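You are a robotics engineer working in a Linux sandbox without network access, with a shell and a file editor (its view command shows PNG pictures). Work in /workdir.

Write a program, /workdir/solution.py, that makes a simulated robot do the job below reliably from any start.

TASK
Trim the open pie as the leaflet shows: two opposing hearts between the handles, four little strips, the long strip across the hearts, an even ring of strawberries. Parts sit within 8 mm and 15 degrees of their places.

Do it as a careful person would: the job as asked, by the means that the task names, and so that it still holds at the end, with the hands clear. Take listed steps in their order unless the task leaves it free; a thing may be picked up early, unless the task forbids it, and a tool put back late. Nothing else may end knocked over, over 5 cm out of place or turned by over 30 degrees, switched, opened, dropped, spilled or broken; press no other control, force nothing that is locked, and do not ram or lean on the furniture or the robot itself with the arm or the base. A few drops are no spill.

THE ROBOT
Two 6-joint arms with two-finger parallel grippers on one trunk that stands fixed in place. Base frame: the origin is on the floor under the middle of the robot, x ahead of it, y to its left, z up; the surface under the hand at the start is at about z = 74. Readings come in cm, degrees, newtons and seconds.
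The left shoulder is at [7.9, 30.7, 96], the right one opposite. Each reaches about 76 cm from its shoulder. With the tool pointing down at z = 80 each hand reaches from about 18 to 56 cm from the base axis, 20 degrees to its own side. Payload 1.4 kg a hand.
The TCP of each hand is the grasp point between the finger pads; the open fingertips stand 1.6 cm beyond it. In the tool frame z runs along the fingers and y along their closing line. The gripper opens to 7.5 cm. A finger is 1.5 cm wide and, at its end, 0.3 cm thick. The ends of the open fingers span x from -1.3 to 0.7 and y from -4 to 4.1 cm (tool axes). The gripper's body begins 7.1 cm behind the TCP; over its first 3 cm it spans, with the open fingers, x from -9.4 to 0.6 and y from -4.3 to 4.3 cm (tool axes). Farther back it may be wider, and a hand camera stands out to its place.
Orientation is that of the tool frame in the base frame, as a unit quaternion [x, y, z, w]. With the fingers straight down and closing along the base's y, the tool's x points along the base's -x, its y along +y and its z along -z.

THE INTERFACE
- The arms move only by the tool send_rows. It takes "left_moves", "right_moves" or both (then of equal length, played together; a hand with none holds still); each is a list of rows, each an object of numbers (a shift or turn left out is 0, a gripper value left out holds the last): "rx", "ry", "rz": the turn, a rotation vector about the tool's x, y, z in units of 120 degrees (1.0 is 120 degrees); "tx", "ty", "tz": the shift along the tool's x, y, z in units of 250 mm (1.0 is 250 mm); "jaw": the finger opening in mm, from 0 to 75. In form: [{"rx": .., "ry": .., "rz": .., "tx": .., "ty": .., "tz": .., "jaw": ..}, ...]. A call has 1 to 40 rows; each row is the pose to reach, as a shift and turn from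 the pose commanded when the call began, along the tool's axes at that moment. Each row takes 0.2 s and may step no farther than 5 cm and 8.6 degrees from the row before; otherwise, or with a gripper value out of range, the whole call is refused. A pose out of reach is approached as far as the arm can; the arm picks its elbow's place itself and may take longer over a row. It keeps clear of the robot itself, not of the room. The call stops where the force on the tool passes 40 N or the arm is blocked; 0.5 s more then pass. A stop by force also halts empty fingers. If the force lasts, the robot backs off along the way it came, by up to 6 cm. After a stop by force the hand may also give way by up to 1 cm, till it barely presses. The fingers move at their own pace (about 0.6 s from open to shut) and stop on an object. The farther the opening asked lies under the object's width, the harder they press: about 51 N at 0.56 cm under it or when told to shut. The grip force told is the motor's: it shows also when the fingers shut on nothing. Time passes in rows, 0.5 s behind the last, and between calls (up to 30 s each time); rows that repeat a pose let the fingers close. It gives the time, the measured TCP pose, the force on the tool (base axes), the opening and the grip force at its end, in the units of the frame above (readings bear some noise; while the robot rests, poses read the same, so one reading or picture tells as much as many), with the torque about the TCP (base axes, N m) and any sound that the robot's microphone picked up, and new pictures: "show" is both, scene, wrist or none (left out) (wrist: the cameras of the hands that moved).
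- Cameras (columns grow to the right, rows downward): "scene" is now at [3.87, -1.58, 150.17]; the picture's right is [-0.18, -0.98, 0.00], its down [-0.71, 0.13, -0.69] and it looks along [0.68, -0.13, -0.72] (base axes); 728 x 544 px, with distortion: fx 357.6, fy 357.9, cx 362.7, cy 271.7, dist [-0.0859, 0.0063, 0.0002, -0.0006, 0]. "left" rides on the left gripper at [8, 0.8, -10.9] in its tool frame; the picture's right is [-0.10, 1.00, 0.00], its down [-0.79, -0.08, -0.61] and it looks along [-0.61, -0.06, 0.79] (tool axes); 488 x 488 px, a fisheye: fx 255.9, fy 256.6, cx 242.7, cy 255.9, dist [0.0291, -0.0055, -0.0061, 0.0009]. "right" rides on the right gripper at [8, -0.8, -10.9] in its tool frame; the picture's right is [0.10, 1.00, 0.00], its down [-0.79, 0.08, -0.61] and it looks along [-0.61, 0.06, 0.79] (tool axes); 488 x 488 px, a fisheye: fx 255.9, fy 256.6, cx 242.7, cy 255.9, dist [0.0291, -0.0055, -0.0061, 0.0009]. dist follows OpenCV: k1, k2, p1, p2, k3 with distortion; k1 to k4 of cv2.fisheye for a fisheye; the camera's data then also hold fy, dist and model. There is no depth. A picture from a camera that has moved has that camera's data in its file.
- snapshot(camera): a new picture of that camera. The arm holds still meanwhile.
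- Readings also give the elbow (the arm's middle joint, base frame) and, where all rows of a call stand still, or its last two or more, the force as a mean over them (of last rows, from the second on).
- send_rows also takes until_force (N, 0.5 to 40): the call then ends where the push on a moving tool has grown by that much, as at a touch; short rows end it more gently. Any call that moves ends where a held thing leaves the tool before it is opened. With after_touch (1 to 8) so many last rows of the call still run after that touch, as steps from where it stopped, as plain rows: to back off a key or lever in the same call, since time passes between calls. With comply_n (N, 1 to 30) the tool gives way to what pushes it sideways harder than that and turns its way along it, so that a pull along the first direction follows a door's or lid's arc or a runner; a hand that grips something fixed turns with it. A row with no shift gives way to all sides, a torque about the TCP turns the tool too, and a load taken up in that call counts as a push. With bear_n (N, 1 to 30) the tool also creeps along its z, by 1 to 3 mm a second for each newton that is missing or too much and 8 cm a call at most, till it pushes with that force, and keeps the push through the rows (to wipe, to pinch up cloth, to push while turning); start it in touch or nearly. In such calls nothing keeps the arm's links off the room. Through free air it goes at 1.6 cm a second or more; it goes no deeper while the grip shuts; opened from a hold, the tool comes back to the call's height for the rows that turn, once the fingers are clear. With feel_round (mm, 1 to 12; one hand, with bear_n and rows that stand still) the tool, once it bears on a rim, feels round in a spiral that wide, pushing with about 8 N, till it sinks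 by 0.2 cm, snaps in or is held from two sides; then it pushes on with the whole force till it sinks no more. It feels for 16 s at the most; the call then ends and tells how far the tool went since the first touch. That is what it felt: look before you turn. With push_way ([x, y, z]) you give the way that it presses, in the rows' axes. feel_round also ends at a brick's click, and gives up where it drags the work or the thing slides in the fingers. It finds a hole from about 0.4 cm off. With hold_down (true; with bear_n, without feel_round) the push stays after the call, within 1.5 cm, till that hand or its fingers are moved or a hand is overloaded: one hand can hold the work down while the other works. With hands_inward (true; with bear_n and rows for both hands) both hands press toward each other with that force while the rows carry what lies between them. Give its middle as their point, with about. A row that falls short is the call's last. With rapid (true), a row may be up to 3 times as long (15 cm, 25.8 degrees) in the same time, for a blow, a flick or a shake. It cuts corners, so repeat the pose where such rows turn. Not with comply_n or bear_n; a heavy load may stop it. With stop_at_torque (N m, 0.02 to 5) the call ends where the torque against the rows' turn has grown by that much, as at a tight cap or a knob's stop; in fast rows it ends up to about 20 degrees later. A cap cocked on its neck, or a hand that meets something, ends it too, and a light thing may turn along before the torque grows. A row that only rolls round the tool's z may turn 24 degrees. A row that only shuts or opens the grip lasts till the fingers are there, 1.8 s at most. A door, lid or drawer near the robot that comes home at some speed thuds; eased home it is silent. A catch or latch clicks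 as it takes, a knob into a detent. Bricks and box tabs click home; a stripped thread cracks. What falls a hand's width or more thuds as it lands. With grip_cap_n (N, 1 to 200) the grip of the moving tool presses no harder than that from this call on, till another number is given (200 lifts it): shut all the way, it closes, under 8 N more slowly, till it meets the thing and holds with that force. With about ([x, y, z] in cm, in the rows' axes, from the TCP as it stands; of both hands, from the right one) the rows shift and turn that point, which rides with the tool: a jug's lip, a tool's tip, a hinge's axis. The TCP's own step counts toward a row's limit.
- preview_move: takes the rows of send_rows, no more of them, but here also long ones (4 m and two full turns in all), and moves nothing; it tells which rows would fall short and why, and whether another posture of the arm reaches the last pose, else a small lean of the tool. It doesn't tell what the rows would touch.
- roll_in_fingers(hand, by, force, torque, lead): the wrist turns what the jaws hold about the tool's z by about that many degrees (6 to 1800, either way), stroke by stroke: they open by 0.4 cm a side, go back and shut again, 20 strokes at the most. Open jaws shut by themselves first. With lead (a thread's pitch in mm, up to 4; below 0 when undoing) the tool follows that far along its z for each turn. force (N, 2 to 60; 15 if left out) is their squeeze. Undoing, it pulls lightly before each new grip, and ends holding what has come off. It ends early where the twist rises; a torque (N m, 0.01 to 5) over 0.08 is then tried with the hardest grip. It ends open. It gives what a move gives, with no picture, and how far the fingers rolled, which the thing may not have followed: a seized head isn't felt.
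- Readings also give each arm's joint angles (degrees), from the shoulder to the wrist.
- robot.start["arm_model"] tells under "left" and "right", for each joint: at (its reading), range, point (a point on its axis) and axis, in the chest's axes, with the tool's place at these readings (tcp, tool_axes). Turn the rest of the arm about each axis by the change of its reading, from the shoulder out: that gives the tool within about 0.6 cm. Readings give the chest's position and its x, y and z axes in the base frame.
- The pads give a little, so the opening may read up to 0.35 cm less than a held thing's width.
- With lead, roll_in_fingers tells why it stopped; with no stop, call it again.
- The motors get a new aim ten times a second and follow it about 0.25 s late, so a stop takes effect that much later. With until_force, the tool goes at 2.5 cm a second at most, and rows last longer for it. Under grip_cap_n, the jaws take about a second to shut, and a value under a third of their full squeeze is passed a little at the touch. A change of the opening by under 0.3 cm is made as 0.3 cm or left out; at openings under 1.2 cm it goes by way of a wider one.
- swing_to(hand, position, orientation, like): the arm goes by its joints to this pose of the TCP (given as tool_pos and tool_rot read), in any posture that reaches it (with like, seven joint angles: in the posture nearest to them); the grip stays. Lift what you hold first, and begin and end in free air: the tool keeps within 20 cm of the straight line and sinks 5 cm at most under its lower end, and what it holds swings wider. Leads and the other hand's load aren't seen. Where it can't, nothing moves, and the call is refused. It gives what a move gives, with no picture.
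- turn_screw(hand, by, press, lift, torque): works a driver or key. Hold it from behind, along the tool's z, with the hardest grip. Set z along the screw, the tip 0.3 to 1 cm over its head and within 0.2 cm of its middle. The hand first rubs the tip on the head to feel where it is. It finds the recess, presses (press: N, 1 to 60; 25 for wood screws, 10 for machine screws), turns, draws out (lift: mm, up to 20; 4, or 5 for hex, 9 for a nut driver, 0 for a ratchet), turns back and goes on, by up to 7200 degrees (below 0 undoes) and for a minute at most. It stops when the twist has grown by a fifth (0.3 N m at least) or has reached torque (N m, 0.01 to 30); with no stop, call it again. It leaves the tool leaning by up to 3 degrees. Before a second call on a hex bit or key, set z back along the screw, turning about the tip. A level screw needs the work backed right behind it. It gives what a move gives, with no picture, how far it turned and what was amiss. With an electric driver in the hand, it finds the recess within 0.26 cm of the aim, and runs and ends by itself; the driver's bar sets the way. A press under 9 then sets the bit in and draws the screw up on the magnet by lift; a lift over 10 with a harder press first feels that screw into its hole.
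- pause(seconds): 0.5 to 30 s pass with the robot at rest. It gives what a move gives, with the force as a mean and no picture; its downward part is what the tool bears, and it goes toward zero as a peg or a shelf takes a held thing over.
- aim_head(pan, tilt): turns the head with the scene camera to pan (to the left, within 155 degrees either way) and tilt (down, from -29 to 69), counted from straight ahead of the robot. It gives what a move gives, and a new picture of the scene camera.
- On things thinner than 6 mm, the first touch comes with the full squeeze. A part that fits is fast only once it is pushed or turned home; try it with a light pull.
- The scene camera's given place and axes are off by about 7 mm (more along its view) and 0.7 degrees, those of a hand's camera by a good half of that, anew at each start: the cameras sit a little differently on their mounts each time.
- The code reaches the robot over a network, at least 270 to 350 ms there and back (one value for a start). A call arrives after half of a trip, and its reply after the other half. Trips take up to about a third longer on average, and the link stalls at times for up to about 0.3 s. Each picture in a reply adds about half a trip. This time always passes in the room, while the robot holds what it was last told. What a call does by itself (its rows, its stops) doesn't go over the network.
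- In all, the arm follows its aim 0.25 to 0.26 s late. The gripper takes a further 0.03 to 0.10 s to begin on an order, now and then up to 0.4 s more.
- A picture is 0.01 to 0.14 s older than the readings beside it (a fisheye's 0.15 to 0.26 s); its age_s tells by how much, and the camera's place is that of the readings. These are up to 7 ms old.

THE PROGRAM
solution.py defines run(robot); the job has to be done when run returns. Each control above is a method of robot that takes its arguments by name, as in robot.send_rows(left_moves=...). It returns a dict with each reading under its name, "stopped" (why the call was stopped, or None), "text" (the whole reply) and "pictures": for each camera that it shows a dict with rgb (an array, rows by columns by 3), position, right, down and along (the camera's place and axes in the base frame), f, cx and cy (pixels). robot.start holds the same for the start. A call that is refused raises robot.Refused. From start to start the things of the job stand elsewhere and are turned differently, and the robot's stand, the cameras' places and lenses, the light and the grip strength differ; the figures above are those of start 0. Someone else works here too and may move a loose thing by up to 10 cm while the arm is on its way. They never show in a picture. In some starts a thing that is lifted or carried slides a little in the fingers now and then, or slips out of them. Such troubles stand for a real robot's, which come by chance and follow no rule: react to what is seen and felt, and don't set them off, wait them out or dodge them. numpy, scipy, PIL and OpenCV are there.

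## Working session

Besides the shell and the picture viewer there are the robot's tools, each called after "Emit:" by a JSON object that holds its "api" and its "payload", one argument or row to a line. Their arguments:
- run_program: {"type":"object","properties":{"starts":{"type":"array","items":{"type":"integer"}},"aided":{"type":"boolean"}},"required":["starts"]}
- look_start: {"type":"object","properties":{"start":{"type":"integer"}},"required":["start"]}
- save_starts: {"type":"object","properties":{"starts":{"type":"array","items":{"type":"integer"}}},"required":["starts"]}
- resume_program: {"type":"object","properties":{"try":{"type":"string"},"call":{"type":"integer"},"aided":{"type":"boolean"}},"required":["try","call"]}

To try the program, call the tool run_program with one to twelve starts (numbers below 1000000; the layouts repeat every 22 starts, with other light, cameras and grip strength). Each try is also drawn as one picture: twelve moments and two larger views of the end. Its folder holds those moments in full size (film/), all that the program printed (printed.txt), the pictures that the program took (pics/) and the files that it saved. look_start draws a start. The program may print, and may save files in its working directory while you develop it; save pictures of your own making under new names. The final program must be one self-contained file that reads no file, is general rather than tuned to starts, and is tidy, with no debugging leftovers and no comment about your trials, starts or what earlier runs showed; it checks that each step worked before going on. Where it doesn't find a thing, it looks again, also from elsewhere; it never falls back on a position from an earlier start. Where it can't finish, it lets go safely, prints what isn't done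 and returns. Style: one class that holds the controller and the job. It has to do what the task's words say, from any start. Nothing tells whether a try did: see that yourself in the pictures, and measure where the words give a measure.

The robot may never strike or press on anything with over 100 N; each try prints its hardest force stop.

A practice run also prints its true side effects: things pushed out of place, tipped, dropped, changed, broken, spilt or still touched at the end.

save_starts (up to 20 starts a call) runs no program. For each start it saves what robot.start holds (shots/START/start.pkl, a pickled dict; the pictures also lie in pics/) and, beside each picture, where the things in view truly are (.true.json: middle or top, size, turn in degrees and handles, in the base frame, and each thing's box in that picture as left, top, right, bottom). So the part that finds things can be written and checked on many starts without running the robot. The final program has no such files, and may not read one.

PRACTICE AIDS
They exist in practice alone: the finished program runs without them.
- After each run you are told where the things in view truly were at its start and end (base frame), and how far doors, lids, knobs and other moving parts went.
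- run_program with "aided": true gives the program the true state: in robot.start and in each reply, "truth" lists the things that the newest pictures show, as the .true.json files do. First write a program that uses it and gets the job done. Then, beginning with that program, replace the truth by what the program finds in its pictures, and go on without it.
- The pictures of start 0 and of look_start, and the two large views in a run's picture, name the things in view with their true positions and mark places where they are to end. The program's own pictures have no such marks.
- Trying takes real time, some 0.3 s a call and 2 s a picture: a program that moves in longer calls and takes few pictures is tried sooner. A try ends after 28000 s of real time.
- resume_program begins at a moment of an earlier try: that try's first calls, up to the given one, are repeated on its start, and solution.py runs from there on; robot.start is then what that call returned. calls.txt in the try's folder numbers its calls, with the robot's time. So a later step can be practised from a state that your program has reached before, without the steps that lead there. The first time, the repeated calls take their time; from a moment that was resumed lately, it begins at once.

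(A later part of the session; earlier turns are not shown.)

```bash
cd /workdir && cat src/p1_head.py src/p5_job.py
```

```text
"""Trim the pie: two hearts, four little strips, the long strip, then a ring of strawberries.

A pie that is out of easy reach is slid nearer by its handles, and slid back when it is trimmed.
The arms' readings are some degrees off, so one Kalman filter holds the errors of both arms and
of all cameras together with the poses of the things. It is fed with the things' outlines in every
picture. Lengths are in cm, angles in degrees, poses are 4 x 4 matrices in the base frame.
"""
import contextlib

import cv2
import numpy as np
from scipy import ndimage
from scipy.spatial.transform import Rotation

X, Y, Z = 0, 1, 2
HANDS = ("left", "right")
SIDE = {"left": 1, "right": -1}

# Heights in the room.
TABLE, BOARD, FILLING, CRUST, HANDLE, CLUTTER = 74.0, 74.8, 78.3, 79.3, 78.05, 90.0
PASTRY_THICKNESS, BOARD_SIZE = 0.8, np.array([24.0, 18.0])
LYING_TILT, RIGHTING_LEAN = 106.0, 20.0

# The arm. Joints: swivel, shoulder, elbow, wrist pitch, wrist yaw, roll.
ARM_BASE, SHOULDER, UPPER_ARM, FOREARM, WRIST = (6.0, 30.0, 96.02), 2.02, 26.39, 25.2, 7.42
WRIST_TO_TCP, ELBOW_KINK, STRAIGHTEST = np.array([4.39, 0.0, 16.6]), 13.72, 7.0
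JOINT_LOW = np.array([-140.0, -85.0, 6.0, -71.0, -85.0, -115.0])
JOINT_HIGH = np.array([140.0, 115.0, 155.0, 99.0, 85.0, 115.0])
JOINT_COMFORT = np.array([10.0, 10.0, 45.0, 12.0, 20.0, 15.0])
FRICTION_LAG, BACKLASH = np.array([0.27, 0.8, 0.4, 0.27, 0.35, 0.32]), 0.18
STIFFNESS = np.array([1.35, 1.35, 1.35, 0.25, 0.17, 0.12])  # N m per degree
PLATFORM_EDGE, PLATFORM_ROOM = np.array([11.0, 82.0]), 8.0  # the robot's own front edge (x, z)
PARKED = np.array([62.0, 0.0, 88.0, 90.0, 0.0, 0.0])
STRETCHED = 24.0  # with the elbow straighter than this, friction can read as a force that stops the arm
ELBOW_BEND = np.array([0.0, -22.0, 30.0, -8.0, 0.0, 0.0])  # takes the hand up and back
ROW_KEYS, ROW_UNITS = ("tx", "ty", "tz", "rx", "ry", "rz"), np.array([25.0] * 3 + [120.0] * 3)
HEAD_AIMS = ((-10.0, 55.0), (-35.0, 50.0), (15.0, 55.0))
SLIDE_FORCE, HOVER, HOOK_GAP, RELAY_COST = 10.5, 5.0, 1.0, 3.0
# Where the shut fingers touch a handle to pull (-1) and to push (1) the pie: nearer to their tips, and deeper.
HOOK_TOUCH = {-1: np.array([[0.7, 0.0, -0.2], [0.7, 0.0, -0.7]]), 1: np.array([[-1.2, 0.0, 0.8], [-1.4, 0.0, 0.6]])}
FAR = 69.5  # from this far out a standing berry is drawn nearer before it is taken
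BERRY_DRIFT = 0.25  # how far a berry settles toward the hand, at most, when tilted fingers let it go
GAP, WIDER = 0.68, 0.61  # how much wider than a thing the fingers open, and more where there is room
JAW_STEP, NARROW = 0.3, 1.152  # the fingers' shortest move, and the opening under which they move by way of a wider one

# An arm's part of the filter's state, and how far each entry may be off at first.
OFFSET, LOCAL, STAND, MOUNT, SLACK = slice(0, 6), slice(6, 12), slice(12, 18), slice(18, 24), 24
LOCAL_SPREAD = np.array([0.1, 0.12, 0.12, 0.2, 0.25, 0.15])
ARM_SPREAD = np.r_[[2.2] * 6, LOCAL_SPREAD, 1, 1, 1, 0.7, 1, 0.3, [0.35] * 3, [0.45] * 3, 0.08]
HEAD_SPREAD = np.array([0.7, 0.7, 1.2, 0.7, 0.7, 0.7])
SEATED, SLID = (0.15, 0.06, 0.12, 1.0, 2.0, 1.5), (0.6, 0.1, 0.6, 4.0, 15.0, 4.0)  # a part in the fingers
RIDING = (0.06, 0.06, 0.03, 0.3, 0.3, 1.0)  # a part on the pie when that has moved

# The map of the table.
CELL, MAP_CORNER, MAP_SHAPE = 0.25, np.array([0.0, -105.0]), (440, 720)
MARGINS, LEAST_MARGINS = (0.25, 0.75, 1.5), (0.25, 0.75, 1.0)


def shift(by):
    by = np.asarray(by, float)
    pose = np.tile(np.eye(4), by.shape[:-1] + (1, 1))
    pose[..., :3, 3] = by
    return pose


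def turn(axis, angle):
    angle = np.radians(angle)
    pose = np.tile(np.eye(4), np.shape(angle) + (1, 1))
    a, b = (axis + 1) % 3, (axis + 2) % 3
    pose[..., a, a] = pose[..., b, b] = np.cos(angle)
    pose[..., b, a], pose[..., a, b] = np.sin(angle), -np.sin(angle)
    return pose


def rigid(six):
    """The pose for a shift and a rotation vector."""
    six = np.asarray(six, float)
    pose = shift(six[..., :3])
    pose[..., :3, :3] = Rotation.from_rotvec(six[..., 3:], degrees=True).as_matrix()
    return pose


def unrigid(pose):
    vector = Rotation.from_matrix(pose[..., :3, :3]).as_rotvec(degrees=True)
    return np.concatenate([pose[..., :3, 3], vector], -1)


def inverse(pose):
    return np.linalg.inv(pose)


def apply(pose, points):
    return points @ np.swapaxes(pose[..., :3, :3], -1, -2) + pose[..., None, :3, 3]


def length(vectors):
    return np.linalg.norm(vectors, axis=-1)


def unit(vectors):
    return vectors / (length(vectors)[..., None] + 1e-12)


def bearing(vectors):
    return np.degrees(np.arctan2(vectors[..., Y], vectors[..., X]))


def combinations(*values):
    return [grid.ravel() for grid in np.meshgrid(*values, indexing="ij")]


def disc(radius):
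    return cv2.getStructuringElement(cv2.MORPH_ELLIPSE, (2 * int(round(radius)) + 1,) * 2)


def fill_hull(image, pixels, value, rim=0):
    hull = cv2.convexHull(np.clip(np.round(pixels), -9999, 9999).astype(np.int32))
    cv2.fillConvexPoly(image, hull, value)
    if rim:
        cv2.polylines(image, [hull], True, value, 2 * rim)


def cells(points):
    """The map's (row, column) for points of the room."""
    index = np.round((np.asarray(points)[..., :2] - MAP_CORNER) / CELL).astype(int)
    return np.clip(index[..., 0], 0, MAP_SHAPE[0] - 1), np.clip(index[..., 1], 0, MAP_SHAPE[1] - 1)


def draw(image, points, value):
    fill_hull(image, (points[:, 1::-1] - MAP_CORNER[::-1]) / CELL, value)


def hand_turn(heading, tilt, roll=0.0):
    """Fingers down, then tipped forward along a heading, then rolled."""
    return turn(Z, heading) @ turn(Y, 180.0 - np.asarray(tilt)) @ turn(Z, roll)


def arm_base(hand):
    return np.array(ARM_BASE) * [1, SIDE[hand], 1]


def forward(q):
    """The tool's pose relative to the arm's base."""
    pose = turn(Z, q[..., 0]) @ shift([SHOULDER, 0, 0])
    for joint, link in ((1, UPPER_ARM), (2, FOREARM), (3, WRIST)):
        pose = pose @ turn(Y, q[..., joint]) @ shift([0, 0, link])
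    return pose @ turn(X, q[..., 4]) @ turn(Z, q[..., 5]) @ shift(WRIST_TO_TCP)


def backward(pose):
    """The joints for a pose relative to the arm's base; beyond its reach the arm is at its straightest."""
    wrist = pose[..., :3, 3] - pose[..., :3, :3] @ WRIST_TO_TCP
    swivel = bearing(wrist)
    rest = turn(Z, -swivel) @ pose
    pitch = np.arctan2(rest[..., 0, 2], rest[..., 2, 2]) % (2 * np.pi)
    yaw = -np.arcsin(np.clip(rest[..., 1, 2], -1, 1))
    roll = np.arctan2(rest[..., 1, 0], rest[..., 1, 1])
    out = length(wrist[..., :2]) - SHOULDER - WRIST * np.sin(pitch)
    up = wrist[..., Z] - WRIST * np.cos(pitch)
    cosine = (out ** 2 + up ** 2 - UPPER_ARM ** 2 - FOREARM ** 2) / (2 * UPPER_ARM * FOREARM)
    elbow = np.maximum(np.arccos(np.clip(cosine, -1, 1)), np.radians(STRAIGHTEST))
    lift = np.arctan2(out, up) - np.arctan2(FOREARM * np.sin(elbow), UPPER_ARM + FOREARM * np.cos(elbow))
    return np.degrees(np.stack([np.radians(swivel), lift, elbow, pitch - lift - elbow, yaw, roll], -1))


def prism(outline, low, high):
    return np.vstack([np.c_[outline, np.full(len(outline), z)] for z in (low, high)])


def slab(long, wide):
    return prism(np.array([[1, 1], [-1, 1], [-1, -1], [1, -1]]) * [long / 2, wide / 2], -0.4, 0.4)


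def circle(radius, count=24):
    angle = np.arange(count) * 2 * np.pi / count
    return np.c_[radius * np.cos(angle), radius * np.sin(angle)]


def revolved(profile, count=24):
    return np.vstack([np.c_[circle(radius, count), np.full(count, z)] for z, radius in profile])


def heart_shape():
    angle = np.radians(np.linspace(-47, 90, 10))
    lobe = np.c_[1.2 + 1.3 * np.cos(angle), 0.8 + 1.3 * np.sin(angle)]
    return prism(np.vstack([lobe, lobe * [-1, 1], [[0, -2.1]]]), -0.4, 0.4)


def loft(sections, gap):
    """Points on the sides of a body given by its sections (z, x from, x to, y from, y to)."""
    sections, points = np.array(sections, float), []
    for z in np.linspace(sections[0, 0], sections[-1, 0], int(np.ptp(sections[:, 0]) / gap) + 2):
        x0, x1, y0, y1 = (np.interp(z, sections[:, 0], sections[:, k]) for k in range(1, 5))
        xs, ys = (np.linspace(a, b, int((b - a) / gap) + 2) for a, b in ((x0, x1), (y0, y1)))
        points += [(x, y, z) for x in xs for y in ys if x in (x0, x1) or y in (y0, y1)]
    return np.array(points)


# Shapes about their middles (the pie: about its foot, handles along x).
SHAPES = {
    "heart": heart_shape(),
    "little strip": slab(3.6, 1.4),
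    "long strip": slab(11.6, 1.1),
    "berry": revolved([(-1.7, 1.03), (-1.3, 1.28), (-0.6, 1.36), (0.65, 1.07), (1.3, 0.68), (1.7, 0.28)]),
    "pie": revolved([(0.0, 11.0), (4.2, 13.15), (4.9, 13.0), (5.3, 12.3)], 36),
}
HALF_HANDLE = np.array([[12.5, 3.55], [14.9, 2.95], [15.5, 2.6], [15.8, 1.9]])
HANDLE_SHAPE = prism(np.vstack([HALF_HANDLE, HALF_HANDLE * [1, -1]]), HANDLE - TABLE - 0.45, HANDLE - TABLE)
HANDLE_SHAPES = (HANDLE_SHAPE, HANDLE_SHAPE * [-1, 1, 1])
CRUST_RINGS = np.array([np.c_[circle(radius + crimp * np.sin(np.arange(96) * np.pi / 2), 96), np.full(96, z)]
                        for radius, crimp, z in ((11.04, 0.135, 4.2), (11.03, 0.07, 4.7), (11.63, 0.0, 5.3))])

# The hand in the tool frame; a finger's y counts outward from its pad.
FINGER_END = loft([(-1.4, -3.4, 0.7, 0, 1.08), (1.6, -0.4, 0.7, 0, 0.3)], 0.7)
FINGER_ROOT = loft([(-5.6, -10.5, 0.7, 0, 2.7), (-3.8, -6.0, 0.7, 0, 2.1), (-1.4, -3.4, 0.7, 0, 1.3)], 1.8)
PALM = loft([(-9.5, -10.5, 0.7, -4.6, 4.6), (-5.6, -10.5, 0.7, -4.6, 4.6)], 2.4)
MOTOR = loft([(-15.0, -7.5, -1.4, -3.1, 3.1), (-9.5, -7.5, -1.4, -3.1, 3.1)], 4.0)
CAMERA_BOX = np.array([(x, y, z) for y in (-1.2, 0.0, 1.2)
                       for x, z in ((9.2, -10.3), (10.7, -12.2), (7.3, -11.8), (8.8, -13.7))])
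HAND_CORNERS = np.array([[10.0, 0.0, -12.0], [-10.5, 4.6, -7.5], [-10.5, -4.6, -7.5]])

# The leaflet: what goes where on the pie (along the handles, across them, turn), in its order.
DESIGN = (
    [("heart", -2.9, 0.0, 0.0), ("heart", 2.9, 0.0, 180.0)]
    + [("little strip", 2.75 * u, 4.87 * v, -29.0 * u * v) for u in (-1, 1) for v in (-1, 1)]
    + [("long strip", 0.0, 0.0, 0.0)]
    + [("berry", u, v, 0.0) for u, v in circle(9.0, 10)]
)
AIMED_MISS, LAST_LEEWAY = (0.5, 8.5), 1.5  # in cm and degrees; with the leeway still within what is asked
RING = [index for index, (kind, *_) in enumerate(DESIGN) if kind == "berry"]
SYMMETRY = {"heart": 360.0, "little strip": 180.0, "long strip": 180.0, "berry": 15.0, "pie": 180.0}

# Where pastry can be pinched: x, y, the hand's heading, the width between the pads, and a cost.
PINCHES = {
    "heart": [(-0.64 * side, 0.2, 43.0 * side + about, 4.3, 0.0) for side in (1, -1) for about in (0, 180)]
    + [(0.0, 0.8, heading, 5.0, 0.5) for heading in (90, 270)],
    "little strip": [(0.0, 0.0, 0.0, 1.4, 0.7), (0.0, 0.0, 90.0, 3.6, 0.0)],
    "long strip": [(0.0, 0.0, 0.0, 1.1, 0.0)],
}
# Where a berry can be pinched: height on its axis, how far along the fingers, the width, and a cost.
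BERRY_PINCHES = ((-0.6, 1.0, 2.79, 0.0), (-0.2, 1.15, 2.78, 0.6), (0.2, 1.4, 2.76, 1.5))


class Record:
    def __init__(self, **fields):
        self.__dict__.update(fields)


class Trouble(Exception):
    """A step could not be done."""


def fingers(shape, jaw):
    return [(shape + [0, jaw / 2, 0]) * [1, side, 1] for side in (1, -1)]


def hand_points(jaw):
    """Points on the fingers' ends, and on the rest of the hand."""
    return np.vstack(fingers(FINGER_END, jaw)), np.vstack([*fingers(FINGER_ROOT, jaw), PALM, MOTOR, CAMERA_BOX])


def clearance(points, heights):
    return np.min(points[..., Z] - heights[cells(points)], -1)


def raised(pose, by):
    return shift([0.0, 0.0, by]) @ pose


def backed(tool, by):
    """A tool pose drawn back: straight up, but along the fingers too where one of them is above the other."""
    slant = 8.0 * np.maximum(abs(tool[..., Z, Y, None]) - 0.1, 0.0)
    return shift(by * unit([0.0, 0.0, 1.0] - slant * tool[..., :3, Z])) @ tool


def alike(kind, poses):
    """All the poses in which a thing is as good as in the given ones, along a new axis."""
    lying = kind == "berry" and poses[..., Z, Z].max() < 0.8
    return poses[..., None, :, :] @ turn(Z, np.arange(0, 360, 360 if lying else SYMMETRY[kind]))


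def resting_pose(kind, spot, floor, yaw, lean=0.0):
    """The pose of a thing that touches the floor under a spot, leaning over toward its yaw."""
    height = -apply(turn(Y, lean), SHAPES[kind])[:, Z].min()
    return shift([spot[X], spot[Y], floor + height]) @ turn(Z, yaw) @ turn(Y, lean)


def holds_for(kind, lying):
    """The ways to hold a thing: the tool's pose in the thing's frame, the open and shut jaw, and a cost."""
    ways = []
    for tilt in np.arange(-38, 72, 4):
        for x, y, heading, width, cost in PINCHES.get(kind, ()):
            tool = shift([x, y, 0.0]) @ hand_turn(heading, tilt) @ shift([-0.2, 0.0, -1.3])
            ways.append((raised(tool, -0.11 - apply(tool, FINGER_END * [1, 0, 1])[:, Z].min()), width, cost))
        for height, depth, width, cost in BERRY_PINCHES[:(2 if lying else 3) * (kind == "berry")]:
            rolls = (0, -22, 22) if tilt > 52 else (0,)
            turns = [(turn(Y, -LYING_TILT * lying) @ hand_turn(heading, tilt, roll), abs(roll) / 20)
                     for roll in rolls for heading in (0, 180)[:1 + lying]]
            ways += [(shift([0.0, 0.0, height]) @ pose @ shift([-0.15, 0.0, -depth]), width, cost + more)
                     for pose, more in turns]
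    return [Record(tool=tool, width=width, jaw=width + GAP, cost=cost) for tool, width, cost in ways]


def rough_holds(lying):
    """Holds on a berry from any side, also with the hand rolled over to reach far. It may turn in these."""
    level, holds = turn(Y, LYING_TILT * lying), []
    shape, belly = apply(level, SHAPES["berry"]), apply(level, np.array([[0.0, 0.0, -0.3]]))[0]
    slants = [(tilt + abs(roll) / 3, roll) for roll in np.r_[-45:-15:5, 20:50:5] for tilt in (42, 44, 46, 48)]
    for heading in np.arange(0, 360 if lying else 1, 15):
        for tilt, roll in slants + [(tilt, 0) for tilt in range(-20, 60, 12)]:
            tool = shift(belly) @ hand_turn(heading, tilt, roll) @ shift([-0.15, 0.0, -1.25])
            across = apply(inverse(tool), shape)[:, Y]
            tool, width = tool @ shift([0.0, (across.min() + across.max()) / 2, 0.0]), np.ptp(across)
            jaw = width + GAP + 0.3 * (roll == 0)
            lift = max(shape[:, Z].min() + 0.03 - apply(tool, hand_points(jaw)[0])[:, Z].min(), 0.0)
            upward = tool[Z, :3] * [1, 0, 1]
            holds.append(Record(tool=inverse(level) @ tool @ shift(lift * upward / (upward @ upward)),
                                width=width + 0.07, jaw=jaw, cost=3.0 * lift + (roll / 25) ** 2 + 2 * (width - 2.7)))
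    return holds


def project(lens, points):
    """Pixels for points in the camera's frame."""
    k = lens["dist"]
    if lens["model"] == "fisheye":
        radius = length(points[:, :2]) + 1e-9
        angle = np.minimum(np.arctan2(radius, points[:, Z]), 1.6)
< truncated lines 328-539 >
...light touch; the soft arm gives way by what it is sent too low."""
        hand, berry, start = move.hand, move.thing, self.position(move.thing)

        def target():
            if berry.lost or length(self.position(berry) - start) > 1.5:
                raise Trouble("a berry is not where it was")
            return shift(self.position(berry)) @ move.tool

        self.make_way_for(hand)
        self.hover(hand, target(), jaw=3.0)
        self.reach(hand, raised(target(), 2.0), look=True)
        self.reach(hand, raised(target(), 0.7), jaw=0.0)
        pressed = raised(target(), -1.8)
        self.reach(hand, pressed)
        self.suppose_resting(berry, start + 0.7 * move.way[:3, 3], self.yaw(berry), self.is_lying(berry))
        berry.lost = True
        self.send({hand: self.line(hand, move.way @ pressed)}, pace=0.2)
        self.reach(hand, raised(self.tool_pose(hand), 3.0))
        self.rise(hand, look=True, jaw=4.0)
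        if berry.lost or length(self.position(berry) - start) < 1.0:
            raise Trouble("a berry did not come nearer")

    def attempt(self, step, *arguments, **options):
        """Do a step, and tell whether it worked. If not, the hands end up empty and clear."""
        try:
            step(*arguments, **options)
        except (Trouble, self.robot.Refused) as trouble:
            print("Trouble:", trouble)
            for hand in HANDS:
                self.recover(hand)
            return False
        return True

    def carry_out(self, move):
        if move.hold is None:
            worked = self.attempt(self.draw_nearer, move)
        else:
            worked = self.attempt(self.pick, move) and self.attempt(self.put, move.hand, move.goal)
        move.thing.setbacks += not worked

    # ---- Sliding the pie ----

    def pie_frame(self):
        """The pie's pose with y along its handles and x away from the robot. Distances count along this x."""
        return max(self.pose(self.pie) @ turn(Z, np.array([90.0, 270.0])), key=lambda pose: pose[X, X])

    def hooks(self, distance):
        """Poses in the pie's frame in which the shut fingers stand by the handles, to slide it by a distance."""
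        frame, way, hooks = self.pie_frame(), np.sign(distance), {}
        maps = self.heights(without=[part for part in self.parts if not self.is_on_pie(part)])
        steepest = 54.0 if min(self.reaches(frame[:3, 3])) < 51 else 66.0
        inward, tilt, deep = combinations(np.arange(0.0, 50.0, 8.0), np.arange(38.0, steepest, 3.0), [0, 1])
        along = frame @ shift(np.linspace(0.0, 1.0, 5)[:, None, None] * [distance + way * HOOK_GAP, 0, 0])
        body, boards = hand_points(0.0)[1], cv2.dilate(self.ground, disc(MARGINS[1] / CELL))
        for hand in HANDS:
            tools = (shift([-way * (3.05 + HOOK_GAP), SIDE[hand] * (14.4 - 0.1 * way), HANDLE - TABLE - 0.2])
                     @ hand_turn(-SIDE[hand] * inward, tilt) @ shift(-HOOK_TOUCH[way][deep]))
            costs = sum(self.awkwardness(hand, raised(along[[0, -1]] @ tools, above)).sum(0) for above in (0.0, HOVER))
            room = np.minimum(clearance(apply(frame @ tools, body), maps[0]),
                              clearance(apply(along @ tools, body), boards).min(0) - 0.3)
            costs += np.where(room < -0.15, np.inf, (inward / 30) ** 2 - 3 * deep + np.maximum(tilt - 53, 0) / 2)
            if not np.isfinite(costs.min()):
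                return None
            hooks[hand] = tools[np.argmin(costs)]
        return hooks

    def is_on_pie(self, part):
        return part.origin is not None and self.on_pie(self.position(part))

    def swept(self, distance, hooks):
        """The points that the pie, and the hands that slide it, pass through."""
        pie = [revolved([(0.0, 11.2), (1.6, 12.1), (3.2, 12.9)], 90), apply(turn(Z, 90), np.vstack(HANDLE_SHAPES))]
        hands = [apply(hook, np.vstack(hand_points(0.0))) for hook in hooks.values()]
        along = self.pie_frame() @ shift(np.linspace(0.2, 1.0, 30)[:, None] * [distance, 0, 0])
        return np.vstack([*apply(along, np.vstack(pie + hands)), apply(self.pie_frame(), np.vstack(hands))])

    def in_the_way(self, distance, hooks):
        swept = self.swept(distance, hooks)
        return [part for part in self.resting() if not part.lost and not self.is_on_pie(part)
                and clearance(swept, self.heights(only=[part])[1]) < 0.3]

    def slide_pie(self, distance):
        """Pull or push the pie with a finger at each handle."""
        hooks, way = self.hooks(distance), np.sign(distance)
        self.park()
        for hand in HANDS:
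            self.hover(hand, self.pie_frame() @ hooks[hand], jaw=3.0)
            self.set_jaw(hand, 0.0)
        if self.pie.lost or self.in_the_way(distance, hooks):
            raise Trouble("the pie's way is not clear")
        for hand in HANDS:
            self.come_down(hand, lambda: self.pie_frame() @ hooks[hand], 3.0)
        frame, before = self.pie_frame(), self.pose(self.pie)
        self.home = before[:3, 3] if self.home is None else self.home
        try:
            self.drag(frame, hooks, way, abs(distance) + HOOK_GAP)
        finally:
            done = max(way * self.hook_shifts(frame, hooks)[X].mean() - HOOK_GAP, 0.0)
            self.suppose(self.pie, shift(way * done * frame[:3, X]) @ before, [1.0, 1.0, 0.02, 0.02, 0.02, 5.0])
            self.take_along(before)
            for clear in ([0.0, 0.0, 0.0], -way * HOOK_GAP * frame[:3, X], [0.0, 0.0, HOVER]):
                self.send({hand: self.line(hand, shift(clear) @ self.tool_pose(hand)) for hand in HANDS}, pace=0.5)

    def hook_shifts(self, frame, hooks):
        """How far the hands are from their hooks: ahead, to the left, and up."""
        return np.transpose([(inverse(frame) @ self.tool_pose(hand) - hooks[hand])[:3, 3] for hand in HANDS])

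    def drag(self, frame, hooks, way, distance):
        """Go in short steps, each with just the force that it takes, but stop before a finger leaves its handle."""
        forces, sideways, got, step, stalls = np.zeros(2), np.zeros(2), np.zeros(2), HOOK_GAP, 0
        start = shifts = self.hook_shifts(frame, hooks)
        while got.mean() < distance - 0.5 and stalls < 3 and abs(shifts - start)[Y:].max() < 0.95:
            aims = np.minimum(0.7 * got + 0.3 * got.mean() + step, distance)
            paths = {hand: self.line(hand, frame @ shift([way * aim, 0, 0]) @ hooks[hand])
                     for hand, aim in zip(HANDS, aims)}
            inward = 0.3 * (way > 0) * forces * [-SIDE[hand] for hand in HANDS]
            pushes = np.c_[way * forces, sideways + inward, -2.0 * np.maximum(shifts[Z] - 0.5, 0)] @ frame[:3, :3].T
            self.send(paths, pace=0.25, pushes=dict(zip(HANDS, pushes)))
            shifts = self.hook_shifts(frame, hooks)
            progress, got = np.mean(way * shifts[X] - got), way * shifts[X]
            stalls = (stalls + 1) * (progress < 0.3 and forces.max() == SLIDE_FORCE)
            forces = np.clip(forces + np.clip(3.0 * (aims - got), -1.5, 2.0), 0.0, SLIDE_FORCE)
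            sideways = np.clip(sideways - 1.2 * shifts[Y], -2.0, 2.0)
            step = np.clip(2.0 * progress, 0.8, 2.0)

    def way_to_work(self):
        """How far the pie should come so that both hands can work all over it, as far as the boards allow."""
        frame = self.pie_frame()
        boards = cv2.dilate(self.ground, disc(1.2 / CELL))
        for pull in np.arange(28.0):
            middle, further = apply(frame, np.array([[-pull, 0, 0], [-pull - 1, 0, 0]]))
            front = further[:2] + circle(11.0, 72)[20:53]
            if max(self.reaches(middle)) < 52 or further[X] < 41 or boards[cells(front)].max() > TABLE + 0.1:
                break
        return -pull if pull > 3 else 0.0

    def way_home(self):
        """How far the pie should go to stand where it stood, or a little short of that."""
        push = 0.0 if self.home is None else apply(inverse(self.pie_frame()), self.home[None])[0, X]
        return push - 1.0 if push > 3.0 else 0.0

    def clear_way(self, wanted):
        """Move aside what stands in the pie's way. Gives how far it can then be slid."""
        for _ in range(12):
            self.keep_track()
            whole = 0.0 if self.pie.lost else wanted()
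            distance = next((part for part in (whole, np.clip(whole, -5.0, 5.0)) if part and self.hooks(part)), 0.0)
            if not distance:
                break
            hooks, lane = self.hooks(distance), np.zeros(MAP_SHAPE, np.uint8)
            draw(lane, self.swept(distance, hooks), 1)
            self.reserved, blockers = lane > 0, self.in_the_way(distance, hooks)
            if not blockers:
                return distance
            move = self.move_aside(blockers)
            if move is None:
                break
            self.carry_out(move)
        return 0.0

    def move_pie(self, wanted):
        """Slide the pie in as many goes as it takes; wanted tells what is left of the way."""
        for _ in range(6):
            distance = self.clear_way(wanted)
            if not distance:
                break
            self.attempt(self.slide_pie, distance)
            self.pie.lost = True
            self.survey(*HEAD_AIMS[0])
        self.reserved[:] = False

    # ---- The job ----

    def goals(self, index):
        """The poses that are right for a place of the design."""
        kind, along, across, yaw = DESIGN[index]
        pie = self.pose(self.pie)
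        floor = FILLING + PASTRY_THICKNESS * (kind == "long strip")
        return alike(kind, resting_pose(kind, (pie @ [along, across, 0, 1])[:2], floor, bearing(pie[:3, X]) + yaw))

    def miss(self, part, index):
        """How far a part is from a place: in cm, and in degrees."""
        errors = unrigid(inverse(self.goals(index)) @ self.pose(part))
        angle = 90.0 * self.is_lying(part) if part.kind == "berry" else length(errors[:, 3:]).min()
        return length(errors[0, :3]), angle

    def open_places(self, leeway=1.12):
        """Match the parts that lie right with their places, and give the places that are left, in their order.

        A part that has been found right once has some leeway, as has one that gives trouble.
        """
        for part in self.resting():
            slack, part.place = max(1.0 if part.place is None else leeway, 1.3 * (part.setbacks > 3)), None
            for index in (index for index, (kind, *_) in enumerate(DESIGN) if kind == part.kind and not part.lost):
                distance, angle = self.miss(part, index)
                if distance < AIMED_MISS[0] * slack and angle < AIMED_MISS[1] * slack:
                    part.place = index
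        places = set(range(len(DESIGN))) - {part.place for part in self.parts}
        kinds = [kind for kind, *_ in DESIGN]
        return sorted(places, key=lambda index: (kinds.index(kinds[index]), -self.goals(index)[0, X, 3]))

    def next_move(self, places):
        """The move that best serves the first of the open places, or another of its kind."""
        kind = DESIGN[places[0]][0]
        loose = [part for part in self.resting() if part.place is None and not part.lost]
        parts = [part for part in loose if part.kind == kind]
        strays = [part for part in loose if self.is_on_pie(part)]
        if any(part.kind != kind for part in strays):
            return self.move_aside(strays)
        parts = strays or parts
        far = [part for part in parts if kind == "berry" and min(self.reaches(self.position(part))) > FAR]
        standing = [part for part in parts if not self.is_lying(part) and part not in far]
        places = [index for index in places if DESIGN[index][0] == kind]
        if strays:
            places.sort(key=lambda index: self.miss(strays[0], index)[0])
        for leans in ([0.0], [-10.0, 10.0]) if kind.endswith("strip") else ([0.0],):
            for index in places[:3] if standing else ():
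                goals = (self.goals(index)[:, None] @ turn(X, np.array(leans))).reshape(-1, 4, 4)
                move = self.best_move(standing, lambda part: raised(goals, leans[-1] / 100))
                if move:
                    return move
        lying = [part for part in parts if self.is_lying(part)]
        move = self.best_move(lying, lambda part: self.free_spots(part, RIGHTING_LEAN)[:, 0])
        for berry in () if move else far:
            if berry.setbacks % 4 < 3 and not self.is_lying(berry):
                move = move or self.plan_stroke(berry)
        if move is None:
            neighbours = [other for other in loose if other not in parts
                          and any(length(self.position(other) - self.position(part)) < 8 for part in parts)]
            move = self.move_aside([part for part in parts + neighbours if part.setbacks < 8])
            for berry in parts if kind == "berry" and not strays else ():
                move = move or berry.setbacks < 8 and self.plan_stroke(berry)
            if move:
                move.thing.setbacks += 1
        return move

    def trim(self):
        """Fill the open places one by one, until a last look finds them all filled."""
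        checked, searches = False, 0
        for _ in range(70):
            self.keep_track()
            places = self.open_places()
            move = self.next_move(places) if places and not self.pie.lost else None
            if move:
                self.carry_out(move)
                checked = False
            elif not places and not checked:
                self.inspect()
                checked = True
            elif places and searches < 4:
                stuck = [part for part in self.resting() if part.kind == DESIGN[places[0]][0] and part.place is None]
                self.look_closely(stuck)
                self.unclutter(stuck)
                self.search()
                searches += 1
            else:
                break

    def inspect(self):
        middle = self.position(self.pie) + [0, 0, FILLING - TABLE]
        for twist in (-30.0, 30.0):
            self.look_at(self.nearer_hand(middle), middle, twist)
        self.look_closely([part for part in self.resting() if part.unlikely > 0.5], twists=(-40.0, 40.0))

    def work(self):
        """Bring the pie near, trim it, and put it back."""
        if self.open_places(LAST_LEEWAY):
            self.move_pie(self.way_to_work)
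            self.trim()
        self.move_pie(self.way_home)
        self.inspect()

    def run(self):
        ready, left = any(self.attempt(self.get_bearings, *aim) for aim in HEAD_AIMS), range(len(DESIGN))
        for _ in range(3 * ready):
            worked, left = self.attempt(self.work), self.open_places(LAST_LEEWAY)
            if worked and not left:
                break
        self.attempt(self.park)
        print("Not done: " + ", ".join(DESIGN[index][0] for index in left) if left else "The pie is trimmed.")


def run(robot):
    PieTrimmer(robot).run()
```

```bash
cd /workdir && sed -n 325,430p src/p1_head.py; sed -n 1,112p src/p5_job.py
```

```text
    if lens["model"] == "fisheye":
        radius = length(points[:, :2]) + 1e-9
        angle = np.minimum(np.arctan2(radius, points[:, Z]), 1.6)
        flat = points[:, :2] * (angle * np.polyval([*k[3::-1], 1], angle ** 2) / radius)[:, None]
    else:
        x, y = np.clip(points[:, :2] / np.maximum(points[:, 2:], 1e-3), -1.6, 1.6).T
        square = x * x + y * y
        gain = np.polyval([k[4], k[1], k[0], 1], square)
        flat = np.c_[x * gain + 2 * k[2] * x * y + k[3] * (square + 2 * x * x),
                     y * gain + 2 * k[3] * x * y + k[2] * (square + 2 * y * y)]
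    return flat * [lens["f"], lens["fy"]] + [lens["cx"], lens["cy"]]


def rays(lens, pixels):
    """Unit rays in the camera's frame for pixels."""
    k = np.asarray(lens["dist"], float)
    flat = (np.asarray(pixels, float) - [lens["cx"], lens["cy"]]) / [lens["f"], lens["fy"]]
    if lens["model"] != "fisheye":
        return unit(np.c_[cv2.undistortPoints(flat[:, None], np.eye(3), k)[:, 0], np.ones(len(flat))])
    angle = radius = length(flat)
    for _ in range(5):
        angle = radius / np.polyval([*k[3::-1], 1], np.minimum(angle, 1.6) ** 2)
    return np.c_[unit(flat) * np.sin(angle)[:, None], np.cos(angle)]


def sample(image, pixels, outside=0.0):
    pixels = pixels.astype(np.float32).reshape(len(pixels), -1, 2)
    return cv2.remap(image, pixels[..., 0], pixels[..., 1], cv2.INTER_LINEAR, borderValue=outside)


def outline(shape, eye, count):
    """Points along a convex shape's outline as seen from eye, and the outward normals there."""
    sight = shape - eye
    along = unit(sight.mean(0))
    across = unit(np.cross(along, [0.31, 0.83, 0.47]))
    flat = np.c_[sight @ across, sight @ np.cross(along, across)] / np.maximum(sight @ along, 1e-3)[:, None]
    ring = cv2.convexHull(flat.astype(np.float32), returnPoints=False).ravel()
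    ring = np.r_[ring, ring[0]]
    run = np.r_[0, np.cumsum(length(np.diff(flat[ring], axis=0)))]
    at = (np.arange(count) + 0.5) * run[-1] / count
    points = np.stack([np.interp(at, run, shape[ring, k]) for k in range(3)], -1)
    edge = np.searchsorted(run, at)
    normals = unit(np.cross(shape[ring[edge]] - shape[ring[edge - 1]], points - eye))
    return points, normals * np.sign(np.sum(normals * (points - shape.mean(0)), 1))[:, None]


def filling_outline(eye):
    """Where the filling ends in a picture: at the crust's foot, or behind its shoulder or its crest."""
    normals = unit(np.cross(np.cross(CRUST_RINGS, [0, 0, 1.0]), CRUST_RINGS - eye))
    normals *= np.sign(np.sum(normals[..., :2] * CRUST_RINGS[..., :2], -1))[..., None]
    at = np.digitize(-normals[1, :, Z], [0.0, 0.7]), np.arange(CRUST_RINGS.shape[1])
    return CRUST_RINGS[at], normals[at]


def handles_outline(eye):
    """The handles' outlines as far as they show beside the crust."""
    points, normals = np.concatenate([outline(handle, eye, 48) for handle in HANDLE_SHAPES], 1)
    at_crust = points + (eye - points) * ((5.0 - points[:, Z]) / (eye[Z] - points[:, Z]))[:, None]
    shown = (length(points[:, :2]) > 14.2) & (length(at_crust[:, :2]) > 13.4)
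    return points[shown], normals[shown]


def opened(mask, radius):
    """The part of a mask on the map in which a disc of this radius can move."""
    return cv2.morphologyEx(mask.astype(np.uint8), cv2.MORPH_OPEN, disc(radius / CELL)) > 0


def patches_of(mask, radius):
    """The sizeable patches of an opened mask, the largest first."""
    labels, _ = ndimage.label(opened(mask, radius))
    areas = np.bincount(labels.ravel())[1:] * CELL ** 2
    return [labels == 1 + k for k in np.argsort(-areas) if areas[k] > 70.0]


def find_board(field):
    """The corners of the board whose rim shows best in a field that is laid over the map."""
    slopes = np.array(np.gradient(cv2.GaussianBlur(field, (0, 0), 1.0)))
    slopes /= np.maximum(np.hypot(*slopes), 0.25)

    def match(yaw):
        board, corners = np.zeros((131, 131), np.float32), cv2.boxPoints(((65, 65), tuple(BOARD_SIZE / CELL), yaw))
        fill_hull(board, corners, 1)
        score = sum(cv2.filter2D(slope, -1, rim) for slope, rim in zip(slopes, np.gradient(board)))
        return score.max(), corners - 65 + np.unravel_index(np.argmax(score), score.shape)[::-1]

    return max(map(match, np.arange(0.0, 180.0, 3.0)), key=lambda found: found[0])[1]


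def find_edges(fields, pixels, normals, reach):
    """How far along each normal a field steps down, and whether one does. The first field that does counts."""
    steps = np.arange(-np.ceil(reach) - 3, np.ceil(reach) + 3.1, 0.5)
    lines, steps = pixels[:, None] + steps[:, None] * normals[:, None], steps[1:-1]
    offsets, found = np.zeros(len(pixels)), np.zeros(len(pixels), bool)
    for field in fields:
        drop = -8 * ndimage.gaussian_filter1d(sample(field, lines), 2.0, axis=1, order=1, mode="nearest")
        before, here, after = drop[:, :-2], drop[:, 1:-1], drop[:, 2:]
        peak = (here >= before) & (here > after) & (here > 0.35) & (abs(steps) <= reach)
        best = np.argmax(peak * np.minimum(here, 1.0) * np.exp(-(steps / reach) ** 2), 1)
        at = np.arange(len(best)), best
        fine = 0.25 * (before[at] - after[at]) / np.minimum(before[at] - 2 * here[at] + after[at], -1e-6)
        offsets, found = np.where(found, offsets, steps[best] + np.clip(fine, -0.3, 0.3)), found | peak[at]
    return offsets, found

    # ---- Handling the parts ----

    def pick(self, move):
        """Take a thing in the planned hold, steering by the hand's camera, which has to see it on the way down."""
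        hand, thing, hold, looks = move.hand, move.thing, move.hold, self.looks

        def target():
            unconfirmed = thing.seen <= looks < self.looks - 1
            thing.lost |= unconfirmed and thing.setbacks < 2 and not self.is_lying(thing)
            pose = max(alike(thing.kind, self.pose(thing)), key=lambda pose: np.sum(pose[:3, :3] * move.start[:3, :3]))
            change = unrigid(inverse(move.start) @ pose)
            if thing.lost or length(change[:3]) > 1.5 or length(change[3:]) > 20:
                raise Trouble(f"a {thing.kind} is not where it was")
            return pose @ hold.tool

        def cost(jaw, margins=MARGINS):
            return self.pose_costs(hand, target()[None], jaw, self.heights([thing], margins=margins))[0]

        self.make_way_for(hand)
        jaw = hold.jaw + WIDER * (cost(hold.jaw + WIDER) < cost(hold.jaw) + 0.5)
        self.hover(hand, target(), jaw=jaw)
        if not np.isfinite(cost(jaw - 0.3, LEAST_MARGINS)):
            raise Trouble(f"there is no room to take a {thing.kind} this way")
        self.come_down(hand, target, 2.5 if thing.kind == "berry" else 1.5)
        if not self.pinch(hand, hold):
            self.suppose(thing, self.pose(thing), [0.5, 0.5, 0.05, 0.3, 0.3, 10.0])
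            thing.lost = True
            self.set_jaw(hand, jaw)
            raise Trouble(f"the fingers did not get a {thing.kind} properly")
        seat = rigid(unrigid(inverse(self.tool_pose(hand)) @ target()) * [1, 0, 1, 0, 1, 0]) @ inverse(hold.tool)
        squashed = apply(seat, SHAPES[thing.kind]) * [1, min(self.jaw(hand) / hold.width, 1), 1]
        self.arms[hand].held = Record(thing=thing, hold=hold, seat=seat, shape=apply(inverse(seat), squashed),
                                      source=target() @ inverse(hold.tool))
        self.suppose(thing, seat, SEATED, hand)
        thing.place, thing.patience, thing.unlikely = None, 0, 0.0
        self.rise(hand, look=True)

    def check_grip(self, hand):
        held = self.arms[hand].held
        if held.thing.seen < self.looks and not self.feels_grip(hand, 0.25):
            self.let_go(hand, spread=(1.5, 30.0))
            held.thing.lost = True
            raise Trouble(f"a {held.thing.kind} slipped out of the fingers")

    def let_go(self, hand, spread=(0.3, 5.0)):
        held = self.arms[hand].held
        pose, self.arms[hand].held = self.pose(held.thing), None
        self.suppose_resting(held.thing, pose[:3, 3], self.yaw(held.thing, pose),
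                             held.thing.kind == "berry" and pose[Z, Z] < 0.8, spread)
        self.set_jaw(hand, held.hold.jaw)

    def put(self, hand, goal):
        """Set the held thing down in a pose, steering by the hand's camera. A pose on the pie rides with it."""
        held, pie, on_pie = self.arms[hand].held, self.pose(self.pie), self.on_pie(goal[:3, 3])

        def target():
            self.check_grip(hand)
            wanted = self.pose(self.pie) @ inverse(pie) @ goal if on_pie else goal
            if on_pie and (self.pie.lost or length(wanted[:3, 3] - goal[:3, 3]) > 2.0):
                raise Trouble("the pie is not where it was")
            if clearance(apply(wanted, 0.7 * SHAPES[held.thing.kind]), self.heights()[0]) < -0.2:
                raise Trouble(f"there is no room to put down a {held.thing.kind}")
            tool, seat = wanted @ held.hold.tool, self.local_pose(held.thing)
            if held.thing.kind == "berry":
                wanted = shift(BERRY_DRIFT * tool[:3, Z] * [1, 1, 0]) @ wanted
            else:
                tool = turn(Z, -unrigid(tool @ seat @ inverse(wanted))[3 + Z]) @ tool
            return raised(shift(wanted[:3, 3] - (tool @ seat)[:3, 3]) @ tool, 0.05)

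        self.hover(hand, target())
        self.come_down(hand, target, 1.2)
        self.let_go(hand)
        self.rise(hand, look=True)

    def put_away(self, hand):
        """Set the held thing down on the easiest free spot, or else where it came from."""
        held = self.arms[hand].held
        leans = (0.0, RIGHTING_LEAN, LYING_TILT) if held.thing.kind == "berry" else (0.0,)
        poses = np.vstack([self.free_spots(held.thing, lean).reshape(-1, 4, 4) for lean in leans] + [held.source[None]])
        costs = self.pose_costs(hand, poses @ held.hold.tool, held.hold.jaw, self.heights())
        costs += self.spot_costs(held.thing, poses[:, :3, 3])
        costs[-1] = 100.0
        self.put(hand, poses[np.argmin(costs)])

    def put_below(self, hand):
        """Set the held thing down on whatever is under it."""
        thing, tool = self.arms[hand].held.thing, self.tool_pose(hand)
        points = np.vstack([apply(tool, np.vstack(hand_points(self.jaw(hand)))), self.corners(thing)])
        try:
            self.reach(hand, raised(tool, 0.2 - clearance(points, self.heights()[0])))
        finally:
            self.let_go(hand, spread=(1.5, 30.0))

    def recover(self, hand):
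        """After trouble: get the hand up and empty."""
        for put_down in (self.put_away, self.put_away, self.put_below, None):
            try:
                if not self.arms[hand].in_step and self.joints(hand)[2] < STRETCHED:
                    self.swing(hand, self.joints(hand) + ELBOW_BEND)
                if self.arms[hand].held:
                    self.check_grip(hand)
                tips = apply(self.tool_pose(hand), hand_points(self.jaw(hand))[0])
                if clearance(tips, self.heights()[0]) < HOVER / 2:
                    self.rise(hand, look=True)
                if not self.arms[hand].held:
                    return
                put_down(hand)
            except (Trouble, self.robot.Refused) as trouble:
                print("Trouble:", trouble)

    def draw_nearer(self, move):
```

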